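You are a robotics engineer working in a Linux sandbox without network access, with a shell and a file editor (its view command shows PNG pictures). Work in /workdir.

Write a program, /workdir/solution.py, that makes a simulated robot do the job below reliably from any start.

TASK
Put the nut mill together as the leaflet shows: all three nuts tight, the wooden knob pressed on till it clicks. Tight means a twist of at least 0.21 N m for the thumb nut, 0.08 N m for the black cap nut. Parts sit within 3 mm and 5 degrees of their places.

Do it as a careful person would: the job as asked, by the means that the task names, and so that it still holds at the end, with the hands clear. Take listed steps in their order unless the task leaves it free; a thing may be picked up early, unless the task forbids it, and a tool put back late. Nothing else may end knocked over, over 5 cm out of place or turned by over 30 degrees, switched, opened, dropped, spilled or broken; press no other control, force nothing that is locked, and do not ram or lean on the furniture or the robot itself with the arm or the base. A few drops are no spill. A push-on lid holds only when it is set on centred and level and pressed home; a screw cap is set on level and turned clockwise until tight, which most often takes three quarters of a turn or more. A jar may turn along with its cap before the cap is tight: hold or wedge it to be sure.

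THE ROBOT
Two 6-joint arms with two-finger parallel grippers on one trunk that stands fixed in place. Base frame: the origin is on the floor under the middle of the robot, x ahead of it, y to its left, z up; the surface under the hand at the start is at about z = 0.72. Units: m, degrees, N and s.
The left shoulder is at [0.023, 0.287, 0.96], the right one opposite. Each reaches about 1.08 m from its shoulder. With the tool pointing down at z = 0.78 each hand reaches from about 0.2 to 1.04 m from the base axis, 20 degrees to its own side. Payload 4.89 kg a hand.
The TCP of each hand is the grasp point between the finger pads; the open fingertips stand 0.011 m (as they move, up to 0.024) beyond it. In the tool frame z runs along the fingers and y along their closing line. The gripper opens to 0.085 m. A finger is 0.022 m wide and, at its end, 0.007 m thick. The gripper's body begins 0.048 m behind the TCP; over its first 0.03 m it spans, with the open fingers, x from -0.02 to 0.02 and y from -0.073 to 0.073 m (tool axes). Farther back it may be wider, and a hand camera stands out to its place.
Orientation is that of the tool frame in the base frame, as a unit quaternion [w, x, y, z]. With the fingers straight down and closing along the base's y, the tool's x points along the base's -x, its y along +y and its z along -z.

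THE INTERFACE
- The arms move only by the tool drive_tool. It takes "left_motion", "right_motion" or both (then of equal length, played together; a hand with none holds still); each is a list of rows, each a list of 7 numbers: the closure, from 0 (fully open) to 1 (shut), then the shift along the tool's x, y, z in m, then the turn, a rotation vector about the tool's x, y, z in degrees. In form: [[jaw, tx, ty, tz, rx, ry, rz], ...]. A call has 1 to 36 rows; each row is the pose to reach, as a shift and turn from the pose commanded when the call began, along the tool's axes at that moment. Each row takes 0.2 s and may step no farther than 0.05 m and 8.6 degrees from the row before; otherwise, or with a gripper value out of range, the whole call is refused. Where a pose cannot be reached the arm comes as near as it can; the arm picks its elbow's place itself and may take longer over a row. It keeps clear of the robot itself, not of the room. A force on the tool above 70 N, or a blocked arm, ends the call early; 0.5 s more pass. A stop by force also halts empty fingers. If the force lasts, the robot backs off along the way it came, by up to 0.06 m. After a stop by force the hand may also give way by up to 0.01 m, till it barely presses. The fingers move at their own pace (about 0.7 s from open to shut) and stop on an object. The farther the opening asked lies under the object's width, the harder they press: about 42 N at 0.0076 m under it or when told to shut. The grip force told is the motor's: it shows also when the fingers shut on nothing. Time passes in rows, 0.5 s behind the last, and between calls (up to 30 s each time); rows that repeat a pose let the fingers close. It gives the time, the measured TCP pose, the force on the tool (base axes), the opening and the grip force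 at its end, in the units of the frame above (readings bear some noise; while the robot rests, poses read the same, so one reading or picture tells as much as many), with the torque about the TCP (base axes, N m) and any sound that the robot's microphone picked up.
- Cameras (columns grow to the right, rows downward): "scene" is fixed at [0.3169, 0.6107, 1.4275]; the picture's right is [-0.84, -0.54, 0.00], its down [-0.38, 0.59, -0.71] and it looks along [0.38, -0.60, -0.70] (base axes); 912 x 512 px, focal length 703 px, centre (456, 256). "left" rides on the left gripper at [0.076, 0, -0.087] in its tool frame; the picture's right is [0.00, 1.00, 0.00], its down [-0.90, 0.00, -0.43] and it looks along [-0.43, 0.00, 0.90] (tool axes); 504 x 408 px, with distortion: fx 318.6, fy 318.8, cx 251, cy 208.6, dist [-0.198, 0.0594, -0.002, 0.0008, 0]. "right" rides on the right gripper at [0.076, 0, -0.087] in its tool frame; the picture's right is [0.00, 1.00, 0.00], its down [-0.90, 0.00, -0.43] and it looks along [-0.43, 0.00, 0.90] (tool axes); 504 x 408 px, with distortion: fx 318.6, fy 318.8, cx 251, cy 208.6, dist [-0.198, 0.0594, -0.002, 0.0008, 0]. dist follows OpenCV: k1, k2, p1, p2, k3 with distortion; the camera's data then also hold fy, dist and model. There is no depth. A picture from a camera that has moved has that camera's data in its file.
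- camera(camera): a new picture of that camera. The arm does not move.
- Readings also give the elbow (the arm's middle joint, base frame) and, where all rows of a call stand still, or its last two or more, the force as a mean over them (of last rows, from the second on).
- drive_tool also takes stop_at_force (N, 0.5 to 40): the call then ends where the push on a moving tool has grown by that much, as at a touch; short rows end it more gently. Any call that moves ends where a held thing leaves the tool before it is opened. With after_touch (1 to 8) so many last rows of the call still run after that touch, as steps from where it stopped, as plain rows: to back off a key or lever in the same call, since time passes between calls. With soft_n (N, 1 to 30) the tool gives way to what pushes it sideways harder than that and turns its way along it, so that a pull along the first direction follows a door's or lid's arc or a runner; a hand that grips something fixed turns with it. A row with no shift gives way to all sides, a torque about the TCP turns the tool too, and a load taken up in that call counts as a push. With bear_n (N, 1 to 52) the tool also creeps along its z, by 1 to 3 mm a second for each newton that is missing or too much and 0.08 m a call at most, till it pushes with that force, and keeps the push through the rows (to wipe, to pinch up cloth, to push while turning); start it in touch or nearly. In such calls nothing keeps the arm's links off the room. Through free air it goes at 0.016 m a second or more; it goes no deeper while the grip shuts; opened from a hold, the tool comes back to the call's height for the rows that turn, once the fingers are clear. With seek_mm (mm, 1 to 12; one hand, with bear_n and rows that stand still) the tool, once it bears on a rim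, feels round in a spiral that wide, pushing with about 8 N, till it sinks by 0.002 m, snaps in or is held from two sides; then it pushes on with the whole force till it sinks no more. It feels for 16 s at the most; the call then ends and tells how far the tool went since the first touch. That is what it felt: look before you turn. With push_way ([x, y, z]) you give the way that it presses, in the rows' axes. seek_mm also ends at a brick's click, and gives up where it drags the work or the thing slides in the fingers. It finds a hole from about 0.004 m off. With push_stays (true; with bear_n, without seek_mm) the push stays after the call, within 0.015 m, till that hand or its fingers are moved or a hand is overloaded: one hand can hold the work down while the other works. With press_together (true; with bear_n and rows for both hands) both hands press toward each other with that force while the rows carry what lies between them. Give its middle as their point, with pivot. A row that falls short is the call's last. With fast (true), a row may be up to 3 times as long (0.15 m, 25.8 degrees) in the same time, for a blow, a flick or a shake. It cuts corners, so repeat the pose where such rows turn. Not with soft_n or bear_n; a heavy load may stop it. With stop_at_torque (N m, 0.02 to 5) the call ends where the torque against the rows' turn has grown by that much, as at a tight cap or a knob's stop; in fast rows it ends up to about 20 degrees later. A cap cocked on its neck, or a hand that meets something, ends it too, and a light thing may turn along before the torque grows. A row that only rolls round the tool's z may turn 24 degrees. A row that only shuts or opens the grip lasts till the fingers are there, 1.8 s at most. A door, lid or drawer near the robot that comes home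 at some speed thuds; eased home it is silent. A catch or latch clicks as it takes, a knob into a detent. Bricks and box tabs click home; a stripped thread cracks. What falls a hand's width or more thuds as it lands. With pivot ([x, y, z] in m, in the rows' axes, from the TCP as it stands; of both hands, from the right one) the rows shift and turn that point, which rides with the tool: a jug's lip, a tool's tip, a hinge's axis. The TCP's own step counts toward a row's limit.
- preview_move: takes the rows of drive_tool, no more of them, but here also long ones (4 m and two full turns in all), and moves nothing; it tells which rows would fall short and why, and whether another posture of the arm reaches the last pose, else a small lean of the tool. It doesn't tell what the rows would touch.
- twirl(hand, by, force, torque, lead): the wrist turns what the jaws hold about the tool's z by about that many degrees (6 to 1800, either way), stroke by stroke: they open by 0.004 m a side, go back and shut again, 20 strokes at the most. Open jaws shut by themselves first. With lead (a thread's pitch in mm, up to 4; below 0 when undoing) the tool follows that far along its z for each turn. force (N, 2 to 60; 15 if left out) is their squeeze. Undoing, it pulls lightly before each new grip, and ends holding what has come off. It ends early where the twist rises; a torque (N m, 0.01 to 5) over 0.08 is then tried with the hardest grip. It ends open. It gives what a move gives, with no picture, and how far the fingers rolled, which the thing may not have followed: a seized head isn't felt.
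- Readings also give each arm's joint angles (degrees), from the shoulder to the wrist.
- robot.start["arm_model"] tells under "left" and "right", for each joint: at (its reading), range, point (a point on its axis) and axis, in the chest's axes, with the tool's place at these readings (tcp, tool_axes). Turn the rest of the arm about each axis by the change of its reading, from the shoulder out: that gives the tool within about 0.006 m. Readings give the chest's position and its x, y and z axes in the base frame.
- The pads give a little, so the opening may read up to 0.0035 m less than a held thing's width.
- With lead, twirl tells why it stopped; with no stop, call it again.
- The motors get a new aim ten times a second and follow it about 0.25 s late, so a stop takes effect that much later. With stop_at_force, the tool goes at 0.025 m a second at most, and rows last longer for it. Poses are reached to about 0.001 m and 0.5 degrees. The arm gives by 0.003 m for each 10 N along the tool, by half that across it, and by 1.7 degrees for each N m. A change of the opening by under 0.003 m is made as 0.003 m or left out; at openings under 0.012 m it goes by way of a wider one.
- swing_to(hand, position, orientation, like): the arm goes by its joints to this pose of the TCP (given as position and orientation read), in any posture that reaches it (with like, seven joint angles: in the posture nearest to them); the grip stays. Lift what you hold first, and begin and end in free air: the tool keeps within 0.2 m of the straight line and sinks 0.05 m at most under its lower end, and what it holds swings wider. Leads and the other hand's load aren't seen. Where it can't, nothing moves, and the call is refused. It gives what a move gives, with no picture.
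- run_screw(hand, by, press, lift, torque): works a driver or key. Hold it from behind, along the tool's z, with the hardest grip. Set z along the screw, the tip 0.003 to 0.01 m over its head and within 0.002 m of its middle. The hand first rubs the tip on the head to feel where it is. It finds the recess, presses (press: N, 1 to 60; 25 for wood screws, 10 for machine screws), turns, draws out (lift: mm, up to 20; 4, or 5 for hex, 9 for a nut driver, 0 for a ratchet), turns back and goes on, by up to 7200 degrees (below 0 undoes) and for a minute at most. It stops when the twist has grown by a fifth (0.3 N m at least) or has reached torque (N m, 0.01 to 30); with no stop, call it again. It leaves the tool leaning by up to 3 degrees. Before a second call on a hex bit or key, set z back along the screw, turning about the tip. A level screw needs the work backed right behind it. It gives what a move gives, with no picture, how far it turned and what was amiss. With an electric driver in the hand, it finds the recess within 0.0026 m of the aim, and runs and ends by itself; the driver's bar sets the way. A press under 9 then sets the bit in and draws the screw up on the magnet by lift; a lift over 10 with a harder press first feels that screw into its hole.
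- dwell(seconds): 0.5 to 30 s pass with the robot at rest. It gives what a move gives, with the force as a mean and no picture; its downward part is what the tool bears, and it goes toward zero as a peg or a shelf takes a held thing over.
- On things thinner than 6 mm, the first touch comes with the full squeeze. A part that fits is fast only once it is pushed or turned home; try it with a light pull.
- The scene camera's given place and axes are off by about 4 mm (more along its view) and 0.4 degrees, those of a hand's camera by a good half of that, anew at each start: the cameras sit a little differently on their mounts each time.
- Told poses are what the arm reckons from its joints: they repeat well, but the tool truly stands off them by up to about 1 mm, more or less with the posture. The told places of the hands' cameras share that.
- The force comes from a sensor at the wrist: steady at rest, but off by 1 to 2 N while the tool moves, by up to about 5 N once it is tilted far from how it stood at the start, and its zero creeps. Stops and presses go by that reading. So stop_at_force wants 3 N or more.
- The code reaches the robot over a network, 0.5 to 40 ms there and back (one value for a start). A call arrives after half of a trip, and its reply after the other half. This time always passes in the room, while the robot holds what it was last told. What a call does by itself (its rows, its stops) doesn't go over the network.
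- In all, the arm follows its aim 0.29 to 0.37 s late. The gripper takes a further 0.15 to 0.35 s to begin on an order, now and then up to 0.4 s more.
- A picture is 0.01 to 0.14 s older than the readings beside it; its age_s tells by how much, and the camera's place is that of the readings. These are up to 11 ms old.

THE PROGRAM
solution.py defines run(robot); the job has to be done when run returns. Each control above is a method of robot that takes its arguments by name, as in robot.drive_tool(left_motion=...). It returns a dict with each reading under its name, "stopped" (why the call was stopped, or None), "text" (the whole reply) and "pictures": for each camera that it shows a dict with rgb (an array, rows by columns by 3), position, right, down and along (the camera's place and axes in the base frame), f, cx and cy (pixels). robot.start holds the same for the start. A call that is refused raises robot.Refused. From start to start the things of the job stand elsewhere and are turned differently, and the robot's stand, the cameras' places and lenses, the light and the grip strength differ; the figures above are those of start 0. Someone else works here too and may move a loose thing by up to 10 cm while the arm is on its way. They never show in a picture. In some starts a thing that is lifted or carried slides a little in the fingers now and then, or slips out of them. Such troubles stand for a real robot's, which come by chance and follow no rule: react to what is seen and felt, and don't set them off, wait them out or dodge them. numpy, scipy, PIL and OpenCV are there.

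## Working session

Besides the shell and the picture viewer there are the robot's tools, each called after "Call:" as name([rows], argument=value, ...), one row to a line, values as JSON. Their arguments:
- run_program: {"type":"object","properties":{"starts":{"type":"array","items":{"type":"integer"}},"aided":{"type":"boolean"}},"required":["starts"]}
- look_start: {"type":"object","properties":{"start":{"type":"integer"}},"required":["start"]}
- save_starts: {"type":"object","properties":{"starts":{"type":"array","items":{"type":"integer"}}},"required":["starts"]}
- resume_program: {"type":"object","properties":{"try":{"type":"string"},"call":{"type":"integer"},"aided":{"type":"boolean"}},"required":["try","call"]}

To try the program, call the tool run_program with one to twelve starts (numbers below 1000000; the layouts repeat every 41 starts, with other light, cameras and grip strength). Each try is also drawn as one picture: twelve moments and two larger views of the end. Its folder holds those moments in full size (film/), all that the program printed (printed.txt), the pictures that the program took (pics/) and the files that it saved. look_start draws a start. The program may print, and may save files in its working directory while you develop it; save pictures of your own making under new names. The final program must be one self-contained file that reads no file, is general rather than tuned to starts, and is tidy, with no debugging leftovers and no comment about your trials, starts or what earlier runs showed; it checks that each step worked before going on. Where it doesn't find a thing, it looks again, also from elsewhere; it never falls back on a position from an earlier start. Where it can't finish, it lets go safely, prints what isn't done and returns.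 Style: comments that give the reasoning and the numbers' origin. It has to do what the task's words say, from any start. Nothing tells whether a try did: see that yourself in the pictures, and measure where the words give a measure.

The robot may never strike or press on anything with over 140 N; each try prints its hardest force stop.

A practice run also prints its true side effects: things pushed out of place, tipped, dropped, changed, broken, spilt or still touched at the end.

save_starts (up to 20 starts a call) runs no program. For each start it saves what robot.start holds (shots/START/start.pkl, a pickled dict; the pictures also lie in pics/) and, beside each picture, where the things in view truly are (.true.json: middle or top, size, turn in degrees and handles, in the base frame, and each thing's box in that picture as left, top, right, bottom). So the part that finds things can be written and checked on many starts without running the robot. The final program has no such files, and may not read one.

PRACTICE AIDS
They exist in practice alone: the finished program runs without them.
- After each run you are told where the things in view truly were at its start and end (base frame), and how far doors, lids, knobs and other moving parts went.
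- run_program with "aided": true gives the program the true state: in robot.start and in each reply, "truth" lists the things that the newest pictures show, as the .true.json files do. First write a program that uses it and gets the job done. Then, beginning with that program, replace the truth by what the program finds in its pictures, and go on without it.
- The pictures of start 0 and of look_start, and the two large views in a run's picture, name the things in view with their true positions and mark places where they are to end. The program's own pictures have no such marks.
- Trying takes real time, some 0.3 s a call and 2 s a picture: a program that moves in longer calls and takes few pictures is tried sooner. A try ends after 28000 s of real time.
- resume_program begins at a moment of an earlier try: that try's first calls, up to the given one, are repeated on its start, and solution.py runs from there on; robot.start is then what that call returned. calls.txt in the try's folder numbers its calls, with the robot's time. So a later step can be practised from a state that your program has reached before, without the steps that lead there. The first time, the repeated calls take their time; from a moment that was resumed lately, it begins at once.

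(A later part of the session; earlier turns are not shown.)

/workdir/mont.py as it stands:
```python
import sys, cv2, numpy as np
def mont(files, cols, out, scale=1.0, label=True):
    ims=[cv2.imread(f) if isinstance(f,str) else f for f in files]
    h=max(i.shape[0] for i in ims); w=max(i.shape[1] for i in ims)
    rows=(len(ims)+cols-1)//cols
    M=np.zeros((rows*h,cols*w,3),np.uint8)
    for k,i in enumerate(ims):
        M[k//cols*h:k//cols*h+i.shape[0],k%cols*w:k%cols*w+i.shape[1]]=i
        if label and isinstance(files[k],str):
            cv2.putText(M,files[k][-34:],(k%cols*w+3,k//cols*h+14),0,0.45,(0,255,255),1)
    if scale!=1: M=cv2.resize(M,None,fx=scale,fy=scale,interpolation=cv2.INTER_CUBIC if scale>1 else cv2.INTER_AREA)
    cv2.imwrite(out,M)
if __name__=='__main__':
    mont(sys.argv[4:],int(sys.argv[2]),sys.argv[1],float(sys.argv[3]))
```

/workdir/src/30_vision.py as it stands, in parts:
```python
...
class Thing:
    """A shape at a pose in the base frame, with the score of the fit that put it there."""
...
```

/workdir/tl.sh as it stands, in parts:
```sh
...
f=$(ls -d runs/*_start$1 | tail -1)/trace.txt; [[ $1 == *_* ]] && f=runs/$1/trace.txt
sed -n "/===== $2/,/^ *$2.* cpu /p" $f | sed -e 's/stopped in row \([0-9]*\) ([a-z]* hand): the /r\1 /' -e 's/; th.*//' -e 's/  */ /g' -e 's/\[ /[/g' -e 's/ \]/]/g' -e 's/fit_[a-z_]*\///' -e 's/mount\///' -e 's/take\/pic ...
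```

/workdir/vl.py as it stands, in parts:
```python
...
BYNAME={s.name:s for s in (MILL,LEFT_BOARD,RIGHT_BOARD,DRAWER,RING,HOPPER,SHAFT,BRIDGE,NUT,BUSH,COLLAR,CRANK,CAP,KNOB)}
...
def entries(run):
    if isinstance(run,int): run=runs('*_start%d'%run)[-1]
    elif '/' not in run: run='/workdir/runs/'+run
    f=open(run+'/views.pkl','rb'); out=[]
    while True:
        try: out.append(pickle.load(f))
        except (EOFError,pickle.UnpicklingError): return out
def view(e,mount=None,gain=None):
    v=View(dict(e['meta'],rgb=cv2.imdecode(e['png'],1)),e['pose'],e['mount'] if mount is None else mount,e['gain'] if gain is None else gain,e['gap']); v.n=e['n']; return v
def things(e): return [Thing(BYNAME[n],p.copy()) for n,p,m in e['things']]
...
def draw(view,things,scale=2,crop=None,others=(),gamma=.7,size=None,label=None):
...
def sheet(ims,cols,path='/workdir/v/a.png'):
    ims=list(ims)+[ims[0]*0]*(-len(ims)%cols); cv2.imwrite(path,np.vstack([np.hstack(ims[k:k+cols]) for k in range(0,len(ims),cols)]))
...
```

```bash
cd /workdir; cat > t60.py <<'EOF'
from vl import *
E=entries(141)
ims=[]
for n in (32,33,34,35,36,37):
    e=E[n]; v=view(e); th=things(e)
    ts=[th[0]]
    if e['load']: ts.append(Thing(BYNAME[e['load'][0]], v.tool@e['load'][1]))
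    ims.append(draw(v,ts,2,others=ts,size=620,label=str(n)))
sheet(ims,3)
EOF
python t60.py; cat src/20_shapes.py; cat src/60_grips.py
```

```text
# ---------------------------------------------------------------- the things
# All sizes are in mm, measured by fitting these solids to close pictures from many sides.
# A part's origin is the middle of its underside as it sits in the finished mill.

def mill_shape():
    key = np.degrees(np.arcsin(4.5 / 26.2))
    bore = np.vstack([arc(0, 0, 26.2, key - 90, 90 - key, 20), [(4.5, 36), (-4.5, 36)],
                      arc(0, 0, 26.2, 90 + key, 270 - key, 20), [(-4.5, -36), (4.5, -36)]])
    walls = [(73.8, 59.8), (-73.8, 59.8), (-73.8, -59.8), (-46.2, -59.8), (-46.2, 55), (46.2, 55), (46.2, -59.8),
             (73.8, -59.8)]
    post = [(0, 92), (6.4, 92), (6.4, 146), (3.9, 146), (3.9, 168.7), (0, 168.7)]
    return Shape("mill body", [
        Slab(rectangle(-94, 94, -74, 74, 3), 0, 10, colour="black"),
        Slab(walls, 10, 55),
        Slab(rectangle(-73.8, 73.8, -59.8, 59.8), 55, 78, [rectangle(-47, 47, -48, 48)]),
        Slab(rectangle(-76.1, 76.1, -62.1, 62.1, 3), 78, 92, [bore]),
        Spun(post, shift(63 * MM), "steel"), Spun(post, shift(-63 * MM), "steel"),
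        box(-47, 47, -8.7, 8.7, 56.5, 61.5, colour="steel"),
        tube(6.2, 8.7, 61.5, 76, colour="steel")], 4, colour="wood")


MILL = mill_shape()
LEFT_BOARD = Shape("hopper board", [
    box(-150, 150, -105, 105, 0, 8), tube(4.3, 9, 8, 23, at=shift(-16 * MM, -66.3 * MM))], 5, colour="wood")
RIGHT_BOARD = Shape("parts board", [
    box(-150, 150, -105, 105, 0, 8),
    *[box(x - 3.8, x + 3.8, y0, y1, 8, 16) for x, y0, y1 in ((12, -13, 23), (85, -13, 23), (10, 52, 98), (80, 52, 98))],
    *[rod(4.1, 8, 16.5, at=shift(x * MM, y * MM)) for x, y in ((-110, 2.7), (110, -66.3))]], 5, colour="wood")
DRAWER = Shape("drawer", [
    Slab(rectangle(-45, 45, -55.3, 54), 0, 40.6, [rectangle(-41, 41, -54.8, 50)]),
    box(-44, 44, -54.3, 53, 0.01, 4), box(-51.8, 51.8, -62.2, -54.3, 0, 45.5),
    Spun([(0, 61.8), (5.5, 61.8), (5.5, 67), (10.8, 71), (10.8, 84.5), (9.3, 86), (0, 86)],
         shift(z=24.5 * MM) @ turn(X, 90), "brass")], 3, colour="brown")
BARREL = Shape("ring's barrel", [Spun([(20.2, 0), (24.5, 0), (24.5, 12), (29, 12), (29, 22.3), (27.5, 24), (22.2, 24)])])
LUGS = Shape("ring's lugs", [box(-4, 4, 24, 35, 4.2, 12), box(-4, 4, -35, -24, 4.2, 12)], 1, 2, "steel")
RING = Shape("grinding ring", BARREL.solids + LUGS.solids, 2, 2, "steel")
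HOPPER = Shape("hopper", [
    Spun([(30, 0), (33.4, 0), (33.4, 11.5), (34.6, 15.5), (49.4, 37.5), (50.6, 41.5), (50.6, 51), (50.1, 51.9),
          (49.05, 52.2), (48, 51.9), (47.5, 51), (47.5, 42), (46.3, 38), (31.2, 16), (30, 12)])], 3, 0, "red")
SHAFT = Shape("grinding shaft", [
    Spun([(0, 0), (1.5, 0), (3.2, 1), (4, 3), (4, 18), (15.8, 18), (15.8, 21.5), (7.7, 40), (5.8, 40), (5.8, 116),
          (4.6, 116), (4.6, 127), (3.75, 127), (3.75, 137.3), (3, 139.2), (1.2, 140), (0, 140)])], 2, 0, "steel")
BRIDGE = Shape("bridge", [
    Slab(rectangle(-77, 77, -16, 16, 9), 0, 8, [arc(0, 0, 9.85), arc(63, 0, 4.5), arc(-63, 0, 4.5)])], 2.5, 2, "black")
NUT = Shape("thumb nut", [
    Spun([(4.1, 0), (8.7, 0), (8.7, 4.6), (14.1, 4.6), (14.65, 5.1), (14.65, 14.25), (14, 14.9), (4.1, 14.9)])],
    1.5, 0, "brass")
BUSH = Shape("bush", [
    Spun([(6.2, 0), (9.7, 0), (9.7, 7.3), (14.05, 7.3), (14.05, 17.2), (6.2, 17.2)])], 1.5, 0, "white")
COLLAR = Shape("collar", [tube(6.5, 11.65, 0, 11.8)], 1.5, 0, "blue")
CRANK = Shape("crank", [
    Slab(np.vstack([arc(0, 0, 14, 87.3, 272.7, 20), arc(85, 0, 10, -87.3, 87.3, 16)]), 0, 12,
         [rectangle(-4.5, 4.5, -4.5, 4.5)]),
    rod(3.9, 12, 27, at=shift(85 * MM))], 2, 1, "steel")
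CAP = Shape("cap nut", [
    Spun([(0, 12), (4, 12), (4, 0), (14.5, 0), (14.5, 12.1), (12.9, 12.1), (12.9, 17.6), (7.7, 20.3), (0, 20.9)])],
    1.5, 0, "black")
KNOB = Shape("knob", [
    Spun([(0, 15), (4.1, 15), (4.1, 0), (11.85, 0), (12.4, 16.4), (14, 21.9), (13.9, 30.3), (11.7, 32.7), (6, 35.2),
          (0, 36)])], 1.5, 0, "brown")

TABLE_Z = 0.72
BOARD_TOP = 8 * MM
FULL_GAP = 0.0854


def fingertip(gap):
    """How far the fingertips stand beyond the TCP: the fingers swing on links 57.5 mm long."""
    return 0.011 + np.sqrt(0.0575 ** 2 - (0.037 - (FULL_GAP - gap) / 2) ** 2) - 0.044


@functools.cache
def finger_shape(gap_mm):
    """One finger with its linkage (on the +y side), for this opening."""
    half, tip = gap_mm / 2, fingertip(gap_mm * MM) / MM
    knuckle = np.interp(gap_mm, (0, 30, 85), (64, 69, 72)), np.interp(gap_mm, (0, 30, 85), (-62, -72, -92))
    sideways = frame(axes=np.array([Y, Z, X]).T)
    return Shape("finger", [
        Slab([(half + 7.5, tip), (half, tip), (half, tip - 38), (half + 15, tip - 38), (half + 13.5, tip - 4),
              (half + 7.5, tip - 2)], -11, 11, at=sideways),
        Slab([(half + 15, tip - 33), (half + 0.1, tip - 38), (min(half, 15) + 0.1, -48), (0.1, -48), (0.1, -104),
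              (38, -104), (knuckle[0] - 6, knuckle[1] - 9), knuckle, (half + 34, tip - 46)], -19, 19, at=sideways)], 3)


# ---------------------------------------------------------------- choosing a grip

# Two opposite faces that the pads can press on. `at` has its y along the closing line; `patch` is the
# rectangle (x0, x1, z0, z1) that they may touch and `aims` the spots (x, z) in it to aim for, in mm.
Pinch = collections.namedtuple("Pinch", "at width patch aims cost")


def across(width, bottom, top, spin=0):
    """A pinch across a round part, where the pads touch it along a line."""
    return Pinch(turn(Z, spin), width, (0, 0, bottom, top), [(0, (bottom + top) / 2)], 0)


def end_to_end(height, radius):
    return Pinch(shift(z=height / 2 * MM) @ turn(X, 90), height, (-radius, radius, -radius, radius), [(0, 0), (0, radius / 2)], 1.5)


LOOSE = 5  # a grip of this cost carries a part, but doesn't hold it against a push

PINCHES = {
    DRAWER: [Pinch(shift(y=-58.2 * MM), 8, (-50, 50, 10, 45), [(x, 38) for x in (-28, 0, 28)], 0)]
    + [Pinch(turn(Z, spin) @ shift(y=43 * MM), 4, (-50, 50, 10, 40), [(x, 33) for x in (-36, 0, 36)], 1) for spin in (90, -90)],
    # The ring is best held where the fingers don't hide its lugs.
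    RING: [across(58, 12, 22.3, spin)._replace(cost=np.cos(np.radians(spin)) ** 2) for spin in range(0, 180, 18)],
    HOPPER: [Pinch(shift(y=48.5 * MM), 4.4, (-10, 10, 42, 52), [(0, 47)], 0)],
    SHAFT: [Pinch(np.eye(4), 12, (0, 0, 42, 116), [(0, z) for z in range(60, 111, 10)], 0)],
    BRIDGE: [Pinch(np.eye(4), 32, (-68, 68, 0, 8), [(x, 4) for x in (-36, -18, 0, 18, 36)], 0)],
    NUT: [across(29.6, 4.2, 15), end_to_end(15, 7)],
    BUSH: [across(27.4, 7.4, 17.4), end_to_end(17.4, 7)],
    COLLAR: [across(24, 0, 12), end_to_end(12, 9)],
    CRANK: [Pinch(np.eye(4), 28 - max(0, x - 11) * 8 / 85, (0, 85, 0, 12), [(x, 6)], 0) for x in (12, 24, 36, 48, 60)]
    + [Pinch(shift(85 * MM) @ turn(Z, spin), 7.8, (0, 0, 12, 27), [(0, 21)], LOOSE) for spin in range(0, 180, 30)],
    CAP: [across(29.5, 0, 13), end_to_end(21, 7)],
    KNOB: [across(28.2, 21, 31), end_to_end(36.1, 7)],
}
# Where the long parts are best held: the farther from there, the more they twist in the grip. The shaft
# balances there; the crank balances at 40 mm, but it is its hub that has to bear a push.
BALANCE = {SHAFT: (0, 0, 50), CRANK: (33, 0, 6)}

# The tool's pose in the part's frame, the gap when it holds, and the opening to come and go with.
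Grip = collections.namedtuple("Grip", "cost pose width opening")


@functools.cache
def grips(shape):
    """All ways to hold a shape, the firmest first."""
    def room(poses, gap_mm):
        return np.concatenate([clearance(placed(some, hand_balls(gap_mm)), [Thing(shape, np.eye(4))], 3 * MM, -np.inf)
                               for some in np.array_split(poses, 1 + len(poses) // 200)])

    found = []
    balance = np.array(BALANCE[shape]) * MM if shape in BALANCE else shape.middle
    for pinch in PINCHES[shape]:
        x0, x1, z0, z1 = pinch.patch
        patch = np.array([(x, 0, z) for x in np.arange(x0, x1 + 0.1) for z in np.arange(z0, z1 + 0.1)]) * MM
        width, tip = pinch.width * MM, fingertip(pinch.width * MM)
        if shape.folds == 0 and x0 == x1:
            ways = [(lean, 0) for lean in range(-165, 181, 15)]
        else:
            ways = itertools.product(range(-60, 61, 15) if pinch.at[2, 2] else (0,), (0, 180))
        tools, costs = [], []
        spots = list(itertools.product((-6, 0, 6), (1, 3, 4.5, 6, 9, 12, 15)))
        if x0 == x1 and z1 - z0 < 14:  # leaning fingers reach a low part only with their corners
            spots += itertools.product((-8.5, 8.5), (2, 3))
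        for (lean, flip), (x, z), (aside, deep) in itertools.product(ways, pinch.aims, spots):
            tool = (shift(x * MM, 0, z * MM) @ turn(Y, lean) @ turn(Z, flip) @ DOWN @ shift(-aside * MM, 0, deep * MM - tip))
            touch = apply(inverse(tool), patch)
            touch = touch[(abs(touch[:, 0]) < 10.5 * MM) & (touch[:, 2] < tip - 0.4 * MM)]
            spread = np.linalg.norm(np.ptp(touch, axis=0)) / MM if len(touch) else 0
            if spread >= 5:
                centre = touch.mean(0)
                lever = np.linalg.norm(apply(pinch.at @ tool, centre) - balance)
                # Firm: a long contact, well up the pad and in its middle, near the point of balance.
                costs.append(pinch.cost + max(0, 11 - spread) / 4 + max(0, 8 - (tip - centre[2]) / MM) / 5
                             + (centre[0] / (10 * MM)) ** 2 + lever / 0.06 + min(abs(lean), 90) / 120)
                tools.append(pinch.at @ tool)
        tools = np.array(tools)
        # Nothing else of the part may be in the fingers' way as they come and as they close.
        shut = room(tools, round(pinch.width + 1.5)) > 0
        for spare, cost in ((12, 0), (6, 0.7)):
            opening = max(14, round(pinch.width + spare))
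            free = np.minimum(room(tools, opening), room(tools @ shift(z=-0.015), opening)) > 1.5 * MM
            found += [Grip(costs[k] + cost, tools[k], width, opening * MM) for k in np.flatnonzero(shut & free)]
    return sorted(found, key=lambda grip: grip.cost)


def alike(shape, pose):
    """All poses (of a round shape: every 15 degrees) in which the shape fills the same space."""
    if shape.folds == 0 and abs(pose[2, 2]) < 0.999:  # start with its y level, as fingers close best
        pose = pose @ turn(Z, np.degrees(np.arctan2(pose[2, 1], pose[2, 0])))
    poses = [pose @ turn(Z, spin) for spin in np.arange(0, 360, 360 / (shape.folds or 24))]
    if shape is COLLAR:
        poses += [pose @ about(shape.middle, turn(Y, 180)) for pose in poses]
    return np.array(poses)


def strain(side, tools, gaps, things):
    """For each tool pose: how awkward it is (lean, joints near their ends, little room), or infinity."""
    shape, tools = tools.shape[:-2], tools.reshape(-1, 4, 4)
    room, lean = posture(side, tools)[0], leaning(tools)
    cost = np.where((room > 4) & (lean < 63), 0.5 * (lean / 45) ** 2 + np.maximum(0, 16 - room) / 16, np.inf)
    free = np.full(len(tools), 5 * MM)
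    # A few of the hand's balls rule out most poses; only the rest are tried with all of them.
    for stride, gap in [(9, gaps[0])] + [(1, gap) for gap in gaps]:
        live = np.flatnonzero(np.isfinite(cost) & (free > TOUCHING))
        for some in np.array_split(live, 1 + len(live) // (200 * stride)) if len(live) else ():
            free[some] = np.minimum(free[some], clearance(arm_balls(side, tools[some], gap, stride=stride), things, 5 * MM))
    return np.where(free > TOUCHING, cost + (5 * MM - free) / (6 * MM), np.inf).reshape(shape)


TOUCHING = 1.2 * MM  # the tool stands off its told pose by about 1 mm
STANDOFF = shift(z=-0.06)  # from so far back along the fingers the camera sees the part beyond them


class Station:
    """A place where a part is taken or left, and what is in the way there.

    ways: for each way in which the part may stand there, the poses that lead to it; the last is the place itself."""

    def __init__(self, ways, things):
        self.ways, self.things, self.known = ways, things, {}

    def strains(self, arm, choice):
        """For each grip and each way: the strain on this arm."""
        def gaps(grip):
            return grip.opening, grip.width

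        new = sorted((grip for grip in choice if (arm, id(grip)) not in self.known), key=gaps)
        for both, group in itertools.groupby(new, gaps):
            group = list(group)
            tools = self.ways @ np.array([grip.pose for grip in group])[:, None, None]
            costs = strain(arm.side, tools, both, self.things).max(2)
            costs[posture(arm.side, tools[:, :, -1] @ STANDOFF)[0].reshape(costs.shape) < 2] = np.inf
            self.known.update({(arm, id(grip)): cost for grip, cost in zip(group, costs)})
        return [self.known[arm, id(grip)] for grip in choice]


def station_at(shape, pose, things):
    return Station(alike(shape, pose)[:, None], things)


# `start` is the pose in which the part is taken, `way` the poses that lead to its goal.
Plan = collections.namedtuple("Plan", "cost arm grip start way")


def plans(arms, choice, source, goal):
    """Ways to bring a part from one station to another with one of these grips, about in the order of their cost."""
    queue, count = [], itertools.count()
    for first in range(0, len(choice), 40):
        for arm in arms:
            batch = choice[first:first + 40]
            for station in sorted((source, goal), key=lambda station: -len(station.known)):
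                batch = [grip for grip, cost in zip(batch, station.strains(arm, batch)) if np.isfinite(cost.min())]
            for grip, take, leave in zip(batch, source.strains(arm, batch), goal.strains(arm, batch)):
                for k in np.argsort(take)[:3]:
                    tool = source.ways[k, -1] @ grip.pose
                    roll = turned_from(goal.ways[:, -1] @ grip.pose, tool) + turned_from(arm.aim, tool)
                    total = grip.cost + take[k] + leave + roll / 900
                    if np.isfinite(total.min()):
                        plan = Plan(total.min(), arm, grip, source.ways[k, -1], goal.ways[np.argmin(total)])
                        heapq.heappush(queue, (plan.cost, next(count), plan))
        while queue and (first + 40 >= len(choice) or queue[0][0] < choice[first + 40].cost + 1.2):
            yield heapq.heappop(queue)[2]
```

View /workdir/v/a.png

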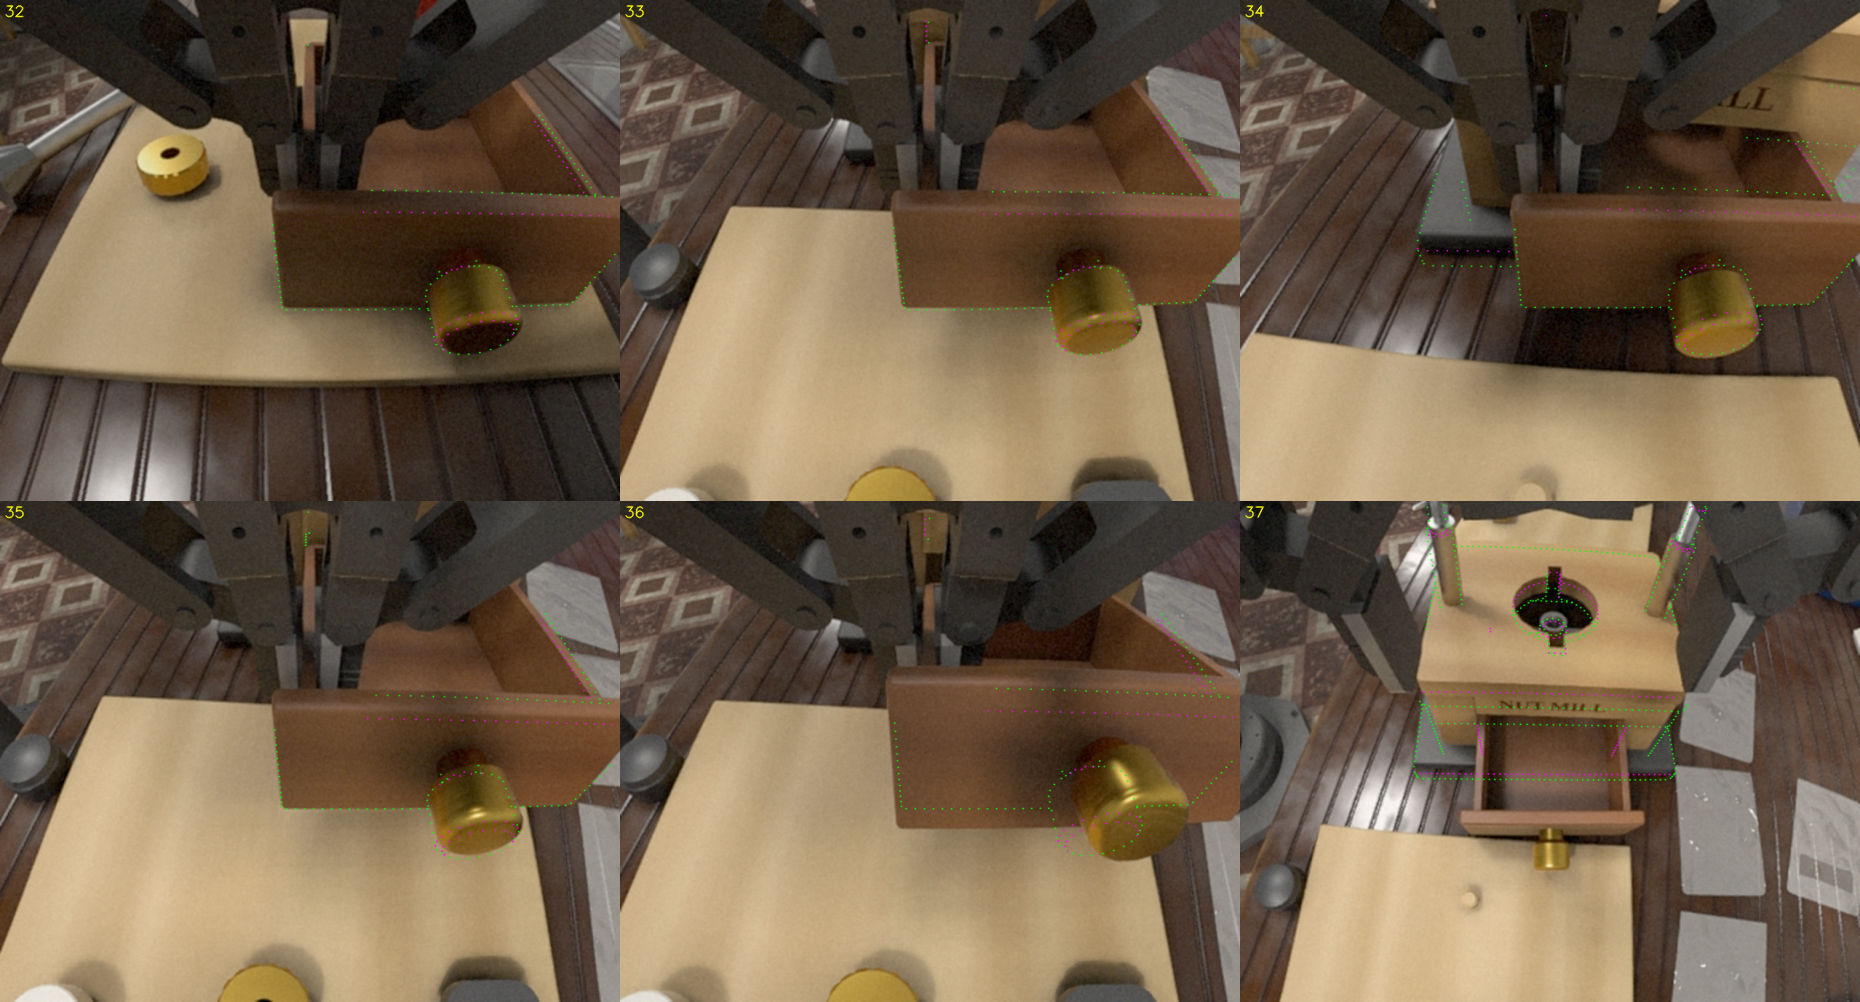

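```bash
cd /workdir; for d in runs/02[012]_start*; do echo -n "$(basename $d) "; grep "PLAN drawer" $d/trace.txt | tail -1 | sed 's/  */ /g' | cut -c1-100; grep -E "insert_drawer/insert/slide|reload drawer" $d/trace.txt | head -3 | sed -e 's/  */ /g' -e 's/fit_drawer.insert_drawer.insert.//' -e 's/stopped in row//' -e 's/hand): the force.*//'| cut -c1-125; done 2>&1 | head -100
```

```text
020_start56  PLAN drawer left cost 1.6/0.9 width 8 lean 0 -> 0 grip [-22. -58.2 59.5]
 178.2 l [ -22.3 -105.6 71.1] off [0.5 0.6 0.9] 0.3d F [-0.9 -0.4 0.5] Mz -0.03 gap 8.0 slide 
020_start57  PLAN drawer left cost 1.4/0.9 width 8 lean 0 -> 0 grip [-22. -58.2 59.5]
 176.7 l [ -21.7 -107.2 71.9] off [-0.7 -0.7 1.1] 0.2d F [-1.4 -4. 2.1] Mz -0.21 gap 8.1 slide 
020_start58  PLAN drawer right cost 1.5/0.9 width 8 lean 0 -> 0 grip [-22. -58.2 59.5]
 179.2 r [ -21.9 -105.7 72. ] off [ 0.1 -0.2 0.7] 0.2d F [-0.6 -0.5 0.1] Mz -0.02 gap 7.9 slide 
020_start60  PLAN drawer left cost 0.9/0.8 width 8 lean 0 -> 0 grip [-22. -58.2 56.5]
020_start61  PLAN drawer right cost 1.5/0.9 width 8 lean 0 -> 0 grip [ 22. -58.2 59.5]
 185.1 r [ 21.7 -105.8 71.9] off [ 0.3 -0. 0.4] 0.2d F [-0.8 0.5 -0.1] Mz 0.00 gap 8.0 slide 
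020_start65  PLAN drawer left cost 1.6/0.9 width 8 lean 0 -> 0 grip [-22. -58.2 59.5]
 180.2 l [ -22. -105.8 71.6] off [ 0.3 -0. 0.9] 0.4d F [-1.5 0. 0.5] Mz 0.03 gap 8.1 slide 
020_start66 020_start67  PLAN drawer left cost 1.4/0.9 width 8 lean 0 -> 0 grip [ 22. -58.2 59.5]
 174.2 l [ 21.9 -106.4 71.5] off [0.2 0.4 1.2] 0.1d F [-0.8 -0.7 1.7] Mz -0.04 gap 8.0 slide 
021_start104  PLAN drawer right cost 2.0/1.3 width 8 lean 0 -> 0 grip [ 22. -58.2 59.5]
 reload drawer 25 score 0.57/0.57 moved [ 0.1 0.1 -0.2] 0.3d ERR [0.4 0.6 0.2] tilt 4/4
 264.0 r [ 23. -106.6 70.5] off [0.1 0.1 0.6] 0.3d F [-0.6 -1.4 3.5] Mz -0.04 gap 8.0 slide 
021_start111 021_start120  PLAN drawer right cost 2.0/1.3 width 8 lean 0 -> 0 grip [-22. -58.2 59.5]
 reload drawer 25 score 0.54/0.55 moved [-0.1 0. 0.1] 0.1d ERR [-0. 0.9 0.4] tilt 4/4
 247.8 r [ -22.3 -106.6 71. ] off [-0.5 0. 0. ] 0.1d F [ 0.2 -0.3 -0.1] Mz -0.01 gap 8.0 slide 
021_start121  PLAN drawer left cost 1.9/1.3 width 8 lean 0 -> 0 grip [ 22. -58.2 59.5]
 reload drawer 21 score 0.36/0.43 moved [ 0.2 -0.1 -0.3] 0.6d ERR [-0.6 -0.1 -0.2] tilt 4/5
 180.9 l [ 21.8 -105.5 70.4] off [ 0.2 -0.5 0.3] 0.1d F [-0.5 0. 0.4] Mz 0.01 gap 8.0 slide 
021_start82  PLAN drawer left cost 2.0/1.3 width 8 lean 0 -> 0 grip [-22. -58.2 59.5]
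 reload drawer 21 score 0.57/0.57 moved [-0.1 0. 0.1] 0.5d ERR [-0.4 0.5 -0.1] tilt 4/4
 187.3 l [ -22.5 -105.9 71.6] off [0.1 0.9 0.7] 0.1d F [-0.8 0.4 0.4] Mz -0.05 gap 8.1 slide 
021_start85  PLAN drawer left cost 1.8/1.3 width 8 lean 0 -> 0 grip [-22. -58.2 59.5]
 reload drawer 25 score 0.50/0.50 moved [-0.1 -0. 0. ] 0.2d ERR [-0.2 -0.1 0. ] tilt 4/4
 235.6 l [ -21.5 -114.3 73.3] off [-7.9 -0.4 2.9] 0.5d F [ 2.4 -1.2 1.5] Mz -0.11 gap 8.0 slide STOP  33 (left 
 241.8 l [-19.3 -82.2 79.1] off [32.1 -2.5 5.9] 4.3d F [0.5 0.5 0. ] Mz 0.05 gap 8.0 slide/press STOP  3 (left hand): it sank
021_start88  PLAN drawer right cost 2.5/1.8 width 4 lean 0 -> 0 grip [-43. -36. 42.4]
 reload drawer 29 score 0.25/0.47 moved [0.1 0.2 5.5] 6.6d ERR [-0.2 0.9 1.6] tilt 10/12
 289.0 r [ -43.9 -145.2 62.2] off [ 10.1 -58.7 6.3] 4.1d F [-0.2 0.1 -0.7] Mz -0.01 gap 4.0 slide STOP  15 (right 
 311.8 r [-46.8 -70. 61.7] off [-16.2 73.5 -0.5] 3.0d F [ 1. -8.8 -1.2] Mz -0.16 gap 4.0 slide/press {'the right tool went si
021_start89  PLAN drawer right cost 2.0/1.3 width 8 lean 0 -> 0 grip [ 22. -58.2 59.5]
 reload drawer 29 score 0.63/0.63 moved [-1.1 -0.3 2.5] 4.6d ERR [0.3 0.3 0.4] tilt 7/7
 266.1 r [ 24. -141.5 76.9] off [ -2.5 -34.6 6.1] 0.8d F [0.7 0.6 2.9] Mz -0.03 gap 8.0 slide STOP  24 (right 
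 281.2 r [ 20.6 -81.6 76.9] off [ 1.6 60. -0.2] 2.0d F [-0.4 -0.8 -0.3] Mz -0.02 gap 8.0 slide/press STOP  3 (right hand): it
021_start92  PLAN drawer left cost 2.0/1.3 width 8 lean 0 -> 0 grip [-22. -58.2 59.5]
 reload drawer 21 score 0.52/0.53 moved [ 0.5 0.1 -0.3] 0.5d ERR [-0.2 -0.2 0.4] tilt 4/4
 189.0 l [ -22.5 -105.6 71.2] off [0. 0.4 0.3] 0.3d F [-0.8 0.1 0.5] Mz -0.01 gap 8.0 slide 
021_start96  PLAN drawer left cost 1.8/1.3 width 8 lean 0 -> 0 grip [ 22. -58.2 59.5]
 reload drawer 21 score 0.52/0.53 moved [ 0.2 -0.1 -0.2] 0.3d ERR [ 0.1 -0.3 0.3] tilt 4/4
 184.6 l [ 22.4 -106.3 71.1] off [-0.2 -0.1 0.5] 0.2d F [-0.8 -0.2 0.3] Mz 0.01 gap 8.2 slide 
022_start124  PLAN drawer left cost 1.8/1.3 width 8 lean 0 -> 0 grip [ 22. -58.2 59.5]
 reload drawer 21 score 0.55/0.55 moved [-0.1 -0. 0.1] 0.2d ERR [ 0.3 -0.2 -0.2] tilt 4/3
 178.6 l [ 22.5 -106.7 72.3] off [ 0.2 -0.3 1.6] 0.3d F [-2.4 1.1 3.1] Mz 0.06 gap 8.0 slide 
022_start125  PLAN drawer left cost 1.8/1.3 width 8 lean 0 -> 0 grip [ 22. -58.2 59.5]
 reload drawer 21 score 0.44/0.45 moved [ 0. 0. -0.2] 0.3d ERR [1.2 0.1 0.1] tilt 4/4
 184.8 l [ 21.6 -106.4 72. ] off [ 0.2 -0.2 1.1] 0.3d F [-0.9 1.5 2.9] Mz -0.01 gap 8.1 slide 
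022_start127  PLAN drawer left cost 1.8/1.3 width 8 lean 0 -> 0 grip [ 22. -58.2 59.5]
 reload drawer 21 score 0.43/0.44 moved [ 0.1 -0. -0.1] 0.5d ERR [ 0.6 0. -0.2] tilt 4/4
 183.8 l [ 21.2 -106.7 71.7] off [-0.1 0.3 0.5] 0.3d F [-1.2 -0.3 0.8] Mz 0.01 gap 8.0 slide 
022_start128  PLAN drawer left cost 1.8/1.3 width 8 lean 0 -> 0 grip [ 22. -58.2 59.5]
 reload drawer 21 score 0.35/0.36 moved [ 0.2 0.1 -0.4] 0.8d ERR [0.6 0.6 0.3] tilt 4/5
 181.4 l [ 22.7 -106.4 70.6] off [-0.1 -0.3 0.3] 0.3d F [-0.6 -0.5 0.2] Mz -0.01 gap 8.0 slide 
022_start134  PLAN drawer left cost 1.9/1.3 width 8 lean 0 -> 0 grip [ 22. -58.2 59.5]
 reload drawer 51 score 0.56/0.58 moved [-0. -0. -0.] 0.3d ERR [-0.4 0.6 -0.6] tilt 4/5
 415.8 l [ 22.4 -106.9 70.8] off [ 0.3 -0.5 0.2] 0.2d F [-0.1 -1.4 -0.5] Mz 0.04 gap 8.0 slide 
022_start141  PLAN drawer right cost 2.3/1.9 width 4 lean 15 -> 15 grip [-43. -32.6 43.6]
 reload drawer 33 score 0.34/0.43 moved [ 0.2 0.3 -1.2] 2.0d ERR [ 0.2 -0.5 1.9] tilt 5/5
 353.4 r [-42.9 -86.3 53.9] off [ 1.5 -6.4 1.6] 0.2d F [ 1.7 2.3 -0.4] Mz -0.12 gap 4.1 slide STOP  34 (right 
 372.9 r [-42.2 -69.4 56.8] off [-2.4 16.7 2.8] 2.3d F [13.5 -4.2 2.8] Mz -0.15 gap 4.1 slide/press {'the right tool went sin
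022_start144  PLAN drawer right cost 2.6/1.8 width 4 lean 0 -> 0 grip [-43. -36. 42.4]
 reload drawer 40 score 0.49/0.53 moved [-0.1 0. -0. ] 0.1d ERR [ 0.3 1.4 -0.4] tilt 4/5
 356.3 r [-42.7 -84.6 52.9] off [0.4 0.1 0.3] 0.2d F [-0.9 -0.6 1.1] Mz 0.00 gap 4.0 slide 
022_start145  PLAN drawer right cost 2.0/1.3 width 8 lean 0 -> 0 grip [ 22. -58.2 59.5]
 reload drawer 35 score 0.62/0.65 moved [ 0.1 -0.1 -0.1] 0.3d ERR [0.3 0.9 0.2] tilt 4/4
 317.1 r [ 22.5 -107.3 71. ] off [ 0.1 -0.6 0.6] 0.3d F [-0.6 -0.7 -0.9] Mz -0.01 gap 8.2 slide 
022_start146  PLAN drawer left cost 1.8/1.3 width 8 lean 0 -> 0 grip [ 22. -58.2 59.5]
 reload drawer 21 score 0.44/0.45 moved [ 0.1 0. -0.2] 0.4d ERR [ 0.3 0.3 -1.2] tilt 4/4
 184.6 l [ 21.7 -106.8 71. ] off [-0.4 0.1 -0.3] 0.4d F [-0.6 -0.1 -0.9] Mz 0.02 gap 8.2 slide 
022_start154  PLAN drawer right cost 2.0/1.3 width 8 lean 0 -> 0 grip [ 22. -58.2 59.5]
 reload drawer 44 score 0.55/0.58 moved [-0.7 -0.1 1.8] 2.7d ERR [ 0.1 -0.7 0.2] tilt 5/5
 403.9 r [ 22.7 -106.3 71.8] off [-0.2 -0. 0.4] 0.3d F [ 0.2 -1.1 0.6] Mz 0.04 gap 8.0 slide 
022_start160  PLAN drawer right cost 2.0/1.3 width 8 lean 0 -> 0 grip [ 22. -58.2 59.5]
 reload drawer 25 score 0.44/0.45 moved [-0.2 -0. 0.1] 0.3d ERR [-0.1 0.9 0.5] tilt 4/4
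 236.0 r [ 22.3 -106.5 70.5] off [-0. -0.3 0.6] 0.3d F [ 0.1 -0.2 0.2] Mz -0.02 gap 7.9 slide 
022_start163  PLAN drawer left cost 1.9/1.3 width 8 lean 0 -> 0 grip [-22. -58.2 59.5]
 reload drawer 21 score 0.59/0.59 moved [ 0.1 -0. -0. ] 0.2d ERR [ 0.3 0.3 -0.1] tilt 4/4
 190.6 l [ -22.5 -106.5 72.2] off [0.5 0.6 0.8] 0.6d F [-1.4 1.8 2.8] Mz -0.01 gap 8.0 slide 
```

```bash
cd /workdir; cat src/40_arms.py; sed -n 1,129p src/50_room.py
```

```text
# ---------------------------------------------------------------- the arms

DOWN = turn(Y, 180)  # fingers straight down, closing along the base's y

# Link lengths as they follow from the joint axes in robot.start["arm_model"]; the left arm mirrors the right.
SHOULDER = np.array([0.06, -0.42, 0.96])
UPPER_ARM, FOREARM, WRIST_ASIDE, WRIST_AHEAD, WRIST_TO_TCP = 0.425, 0.392, 0.134, 0.1, 0.242


def posture(side, poses):
    """For each tool pose: the degrees that the tightest joint has left (below 0: out of reach), and
    points along the forearm and the wrist."""
    mirror = np.array([1, -1 if side == "left" else 1, 1])
    poses = np.reshape(poses, (-1, 4, 4))
    tool_x, tool_z = poses[:, :3, 0] * mirror, poses[:, :3, 2] * mirror
    wrist = poses[:, :3, 3] * mirror - WRIST_TO_TCP * tool_z - SHOULDER
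    pan = np.arctan2(wrist[:, 1], wrist[:, 0]) - np.arcsin(WRIST_ASIDE / np.maximum(np.hypot(*wrist.T[:2]), 0.2))
    out = np.c_[np.cos(pan), np.sin(pan), 0 * pan]
    aside = np.cross(Z, out)
    ahead = unit(np.cross(tool_z, aside))
    knuckle = wrist - WRIST_AHEAD * ahead
    end = knuckle - WRIST_ASIDE * aside
    cosine = (np.sum(end ** 2, 1) - UPPER_ARM ** 2 - FOREARM ** 2) / (2 * UPPER_ARM * FOREARM)
    bend = np.arccos(np.clip(cosine, -1, 1))
    lift = np.arctan2(np.sum(end * out, 1), end[:, 2]) - np.arctan2(FOREARM * np.sin(bend), UPPER_ARM + FOREARM * np.cos(bend))
    pitch = np.degrees(lift + bend - np.arctan2(np.sum(ahead * out, 1), ahead[:, 2])) + 90
    yaw = np.degrees(np.arccos(np.clip(np.sum(tool_z * aside, 1), -1, 1)))
    roll = np.degrees(np.arctan2(np.sum(np.cross(-ahead, tool_x) * tool_z, 1), -np.sum(ahead * tool_x, 1)))
    # The arm is kept from its singular postures: a straight elbow, and a wrist that lines up with it.
    room = np.min([np.degrees(bend) - 8, 150 - np.degrees(bend), 65 - abs(yaw - 90), 168 - abs(roll),
                   125 - abs(wrap(pitch - 100))], axis=0)
    elbow = UPPER_ARM * (np.sin(lift)[:, None] * out + np.cos(lift)[:, None] * Z)
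    links = [wrist, knuckle, (knuckle + end) / 2, end] + [end + share * (elbow - end) for share in (0.15, 0.3, 0.45, 0.6)]
    return room, (np.stack(links, 1) + SHOULDER) * mirror


def glide(a, b, step, long_way=False):
    """Poses from a to b in steps that one row may take: lean and roll change evenly, the TCP goes straight."""
    leans = [swing(-Z, pose[:3, 2]) for pose in (a, b)]
    start, end = (heading(inverse(lean) @ pose @ DOWN) for lean, pose in zip(leans, (a, b)))
    roll = wrap(end - start)
    roll -= 360 * np.sign(roll) * long_way
    leans = np.array([unscrew(lean) for lean in leans])
    turned = abs(roll) + 1.1 * np.degrees(np.linalg.norm(leans[1] - leans[0]))
    count = max(1, int(np.ceil(max(np.linalg.norm(b[:3, 3] - a[:3, 3]) / step, turned / 7.5))))
    return [frame(a[:3, 3] + share * (b[:3, 3] - a[:3, 3])) @ screw(leans[0] + share * (leans[1] - leans[0]))
            @ turn(Z, start + share * roll) @ DOWN for share in np.arange(1, count + 1) / count]


class Trouble(Exception):
    """A step did not work out."""


class NoView(Trouble):
    """No hand gets to where it could see a place."""


class Arm:
    """One arm with its gripper and camera. `load` is the thing that it holds, at its pose in the tool's frame."""

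    def __init__(self, robot, side):
        self.robot, self.side = robot, side
        self.readings = robot.start
        self.aim = self.pose       # the pose last commanded: rows count from it
        self.opening = FULL_GAP    # the opening last asked for
        self.mount, self.gain = NOMINAL_MOUNT.copy(), np.ones(3)  # the camera's place and colour balance
        self.load = self.grip = self.taken = None  # what it holds, how, and the tool's pose when it took that
        self.sounds = ""

    def read(self, name):
        return np.array(self.readings[f"{self.side}_{name}"], float)

    @property
    def pose(self):
        return frame(self.read("position"), Rotation.from_quat(np.roll(self.read("orientation"), -1)).as_matrix())

    @property
    def gap(self):
        return float(self.read("finger_gap"))

    @property
    def force(self):
        return self.read("contact_force")

    def reaches(self, poses):
        return posture(self.side, poses)[0].min() > 0

    def take_reply(self, reply, trust):
        """Moves the estimate of the commanded pose toward the reading, by the share `trust`."""
        self.readings = reply
        self.sounds += str(reply.get("heard", ""))
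        self.aim = self.aim @ screw(trust * unscrew(inverse(self.aim) @ self.pose))
        return reply["stopped"]

    def drive(self, poses, **options):
        """Runs through poses, one a row. Gives the reason if the move was stopped."""
        poses, stopped = list(poses), None
        while poses and not stopped:
            rows = []
            # A rotation vector is unambiguous only up to half a turn.
            while poses and len(rows) < 36 and (not rows or apart(self.aim, poses[0])[1] < 170):
                last = poses.pop(0)
                step = unscrew(inverse(self.aim) @ last)
                rows.append([1 - self.opening / FULL_GAP, *step[:3], *np.degrees(step[3:])])
            try:
                reply = self.robot.drive_tool(**{f"{self.side}_motion": np.round(rows, 6).tolist()}, **options)
            except self.robot.Refused as reason:
                raise Trouble(f"a move was refused: {reason}") from reason
            self.aim = last
            stopped = reply["stopped"] or next((key for key in reply if "out of reach" in key), None)
            # A move that stops or feels its own way leaves the command where the tool is. In free air
            # the reading mends what error is left from that; in touch it would only add the arm's give.
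            felt = stopped or "bear_n" in options
            self.take_reply(reply, 1.0 if felt else 0.0 if options else 0.5)
            if not options and apart(self.aim, self.pose)[0] > 2.5 * MM:  # more than the arm ever lags
                self.aim = self.pose
        return stopped

    def move(self, pose, step=0.04, **options):
        return self.drive(glide(self.aim, pose, step), **options)

    def set_jaws(self, opening):
        self.opening = float(np.clip(opening, 0, FULL_GAP))
        self.drive([self.aim])

    def press(self, way, force, rows, **options):
        """Pushes along a direction of the base frame with this force."""
        self.drive([self.aim] * rows, bear_n=force, push_way=(way @ self.aim[:3, :3]).round(4).tolist(), **options)

    def twist(self, point):
        """The torque on the tool about the vertical through a point."""
        return (self.read("moment") + np.cross(self.pose[:3, 3] - point, self.force))[2]

    def look(self):
        return View(self.robot.camera(camera=self.side)["pictures"][self.side], self.pose, self.mount, self.gain, self.gap)


# ---------------------------------------------------------------- keeping clear of things

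@functools.cache
def hand_balls(gap_mm):
    """The gripper with its camera as balls (x, y, z, radius) in the tool's frame; the pads are bare points."""
    finger = finger_shape(gap_mm)
    rims = finger.edges[finger.sharp(finger.edges), :3]
    from_tip = fingertip(gap_mm * MM) - finger.skin[:, 2], fingertip(gap_mm * MM) - rims[:, 2]
    pads = np.vstack([rims[from_tip[1] < 30 * MM], thinned(finger.skin[from_tip[0] < 30 * MM], 7 * MM)])
    links = thinned(finger.skin[from_tip[0] >= 30 * MM], 12 * MM)
    side = np.vstack([np.c_[pads, np.zeros(len(pads))], np.c_[links, np.full(len(links), 3 * MM)]])
    body = [(0, 0, z, 45) for z in range(-130, -300, -25)] + [(81, 0, -99, 31), (53, 0, -112, 24), (-43, 0, -102, 28)]
    return np.vstack([side, side * (1, -1, 1, 1), np.array(body) * MM])


def placed(poses, balls):
    """Balls at one pose, or at each of many."""
    centres = balls[:, :3] @ np.swapaxes(poses[..., :3, :3], -1, -2) + poses[..., None, :3, 3]
    return np.concatenate([centres, np.broadcast_to(balls[:, 3:], centres.shape[:-1] + (1,))], -1)


def skin_balls(thing):
    return np.c_[apply(thing.pose, thing.shape.sparse_skin), np.zeros(len(thing.shape.sparse_skin))]


def arm_balls(side, poses, gap, load=None, stride=1):
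    """What the hand holds, the hand, the wrist and the forearm as balls in the base frame."""
    own = hand_balls(round(gap / MM))[::stride]
    links = posture(side, poses)[1].reshape(np.shape(poses)[:-2] + (-1, 3))
    return np.concatenate([placed(poses, np.vstack([skin_balls(load), own]) if load else own),
                           np.concatenate([links, np.full(links.shape[:-1] + (1,), 0.062)], -1)], -2)


def clearance(balls, things, enough=0.02, table=TABLE_Z):
    """The least distance of each set of balls from the table and the things; more than `enough` isn't told apart."""
    flat = balls.reshape(-1, 4)
    gaps = np.minimum(enough, flat[:, 2] - flat[:, 3] - table)
    for thing in things:
        low, high = thing.shape.bounds
        corners = apply(thing.pose, list(itertools.product(*zip(low, high))))
        near = np.flatnonzero(flat[:, 2] - flat[:, 3] < corners[:, 2].max() + enough)
        for k in (0, 1):
            reach = flat[near, 3] + enough
            near = near[(flat[near, k] + reach > corners[:, k].min()) & (flat[near, k] - reach < corners[:, k].max())]
        if len(near):
            gaps[near] = np.minimum(gaps[near], thing.distance(flat[near, :3]) - flat[near, 3])
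    return gaps.reshape(balls.shape[:-1]).min(-1)


def gap_between(balls, others):
    """Roughly how far two arms' balls stay apart; the many small ones are thinned out."""
    ours, theirs = (np.concatenate([b[..., :-18:12, :], b[..., -18:, :]], -2).reshape(-1, 4) for b in (balls, others))
    return np.min(cdist(ours[:, :3], theirs[:, :3]) - ours[:, 3:] - theirs[:, 3])


TRAVEL_HEIGHT = TABLE_Z + 0.075  # over any loose part, even one that someone has moved


def route(side, start, goal, gap, load, things, other, leeway=0.0):
    """The rows of the lowest way (up, across, down) that is in reach and clear of everything, or None.

    other: the balls of the other arm. leeway: by how much the margins may be cut."""
    home = SHOULDER * (1, -1 if side == "left" else 1, 1)
    ends = np.array([start, goal])
    tight = clearance(arm_balls(side, ends, gap, load), things, 4.5 * MM)
    if tight[1] < -leeway:
        return None

    def raised(pose, height, inward):
        pull = unit((home - pose[:3, 3]) * (1, 1, 0)) * inward
        return shift(pull[0], pull[1], max(0, height - pose[2, 3])) @ pose

    def clear(rows):
        # 15 mm cover the corners that the lagging arm cuts; near its ends the way may be as tight as they are.
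        poses = np.array(rows + [a @ screw(unscrew(inverse(a) @ b) / 2) for a, b in zip([start] + rows, rows)])
        away = np.array([np.linalg.norm(poses[:, :2, 3] - end[:2, 3], axis=1) + MM * turned_from(poses, end) for end in ends])
        room = np.minimum(15 * MM, np.min(tight[:, None] - 1.5 * MM + 0.5 * away, axis=0)) - leeway
        balls = arm_balls(side, poses, gap, load)
        return (np.all(clearance(balls, things) >= room) and gap_between(balls, other) > 10 * MM
                and np.all(balls[away.min(0) > 0.04, :, 2] > TRAVEL_HEIGHT))

    step = 0.02 if load else 0.04  # a part is carried at half the speed of the empty hand
    for inward, height in itertools.product((0, 0.04, 0.1), np.arange(min(start[2, 3], goal[2, 3]), 1.12, 0.025)):
        corners = [raised(start, height, inward), raised(goal, height, inward)]
        for long_way in (False, True):
            up, across, down = glide(start, corners[0], step), glide(*corners, step, long_way), glide(corners[1], goal, step)
            if posture(side, up + across + down)[0].min() > 0:
                if clear(up + across + down):
                    # A corner is held for one more row, so that the arm catches up before it turns off.
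                    return up + up[-1:] * (len(up) > 1) + across + across[-1:] * (len(down) > 1) + down
                break
    return None


def turned_from(poses, pose):
    """The angles (degrees) between many orientations and one."""
    return np.degrees(np.arccos(np.clip((np.einsum("...ij,ij->...", poses[..., :3, :3], pose[:3, :3]) - 1) / 2, -1, 1)))


def between(a, b, step):
    """Poses from a to b, at most `step` apart."""
    change = unscrew(inverse(a) @ b)
    count = max(1, int(np.ceil(max(np.linalg.norm(change[:3]) / step, np.degrees(np.linalg.norm(change[3:])) / 5))))
    return [a @ screw(change * share) for share in np.arange(1, count + 1) / count]


def leaning(tools):
    """How far (degrees) tool poses lean from pointing straight down."""
    return np.degrees(np.arccos(np.clip(-tools[..., 2, 2], -1, 1)))


def camera_axes(azimuth, slant, roll):
    """The axes of a camera that stands off the vertical by `slant`, toward `azimuth`, and looks back at the origin."""
    return turn(Z, azimuth) @ turn(Y, slant) @ turn(Z, roll - azimuth) @ frame(axes=np.array([Y, X, -Z]).T)


VIEW_AXES = np.array([camera_axes(azimuth, slant, roll) for slant in (0, 14, 27, 40)
                      for azimuth in range(0, 360, 30 if slant else 360) for roll in range(0, 360, 20)])


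def viewpoints(arm, target, distance):
    """All tool poses in reach from which the camera looks at the target, with the camera's pose for each."""
    cameras = VIEW_AXES.copy()
    cameras[:, :3, 3] = target - distance * cameras[:, :3, 2]
    tools = cameras @ inverse(arm.mount)
    usable = (posture(arm.side, tools)[0] > 8) & (leaning(tools) < 55)
    return tools[usable], cameras[usable]
```

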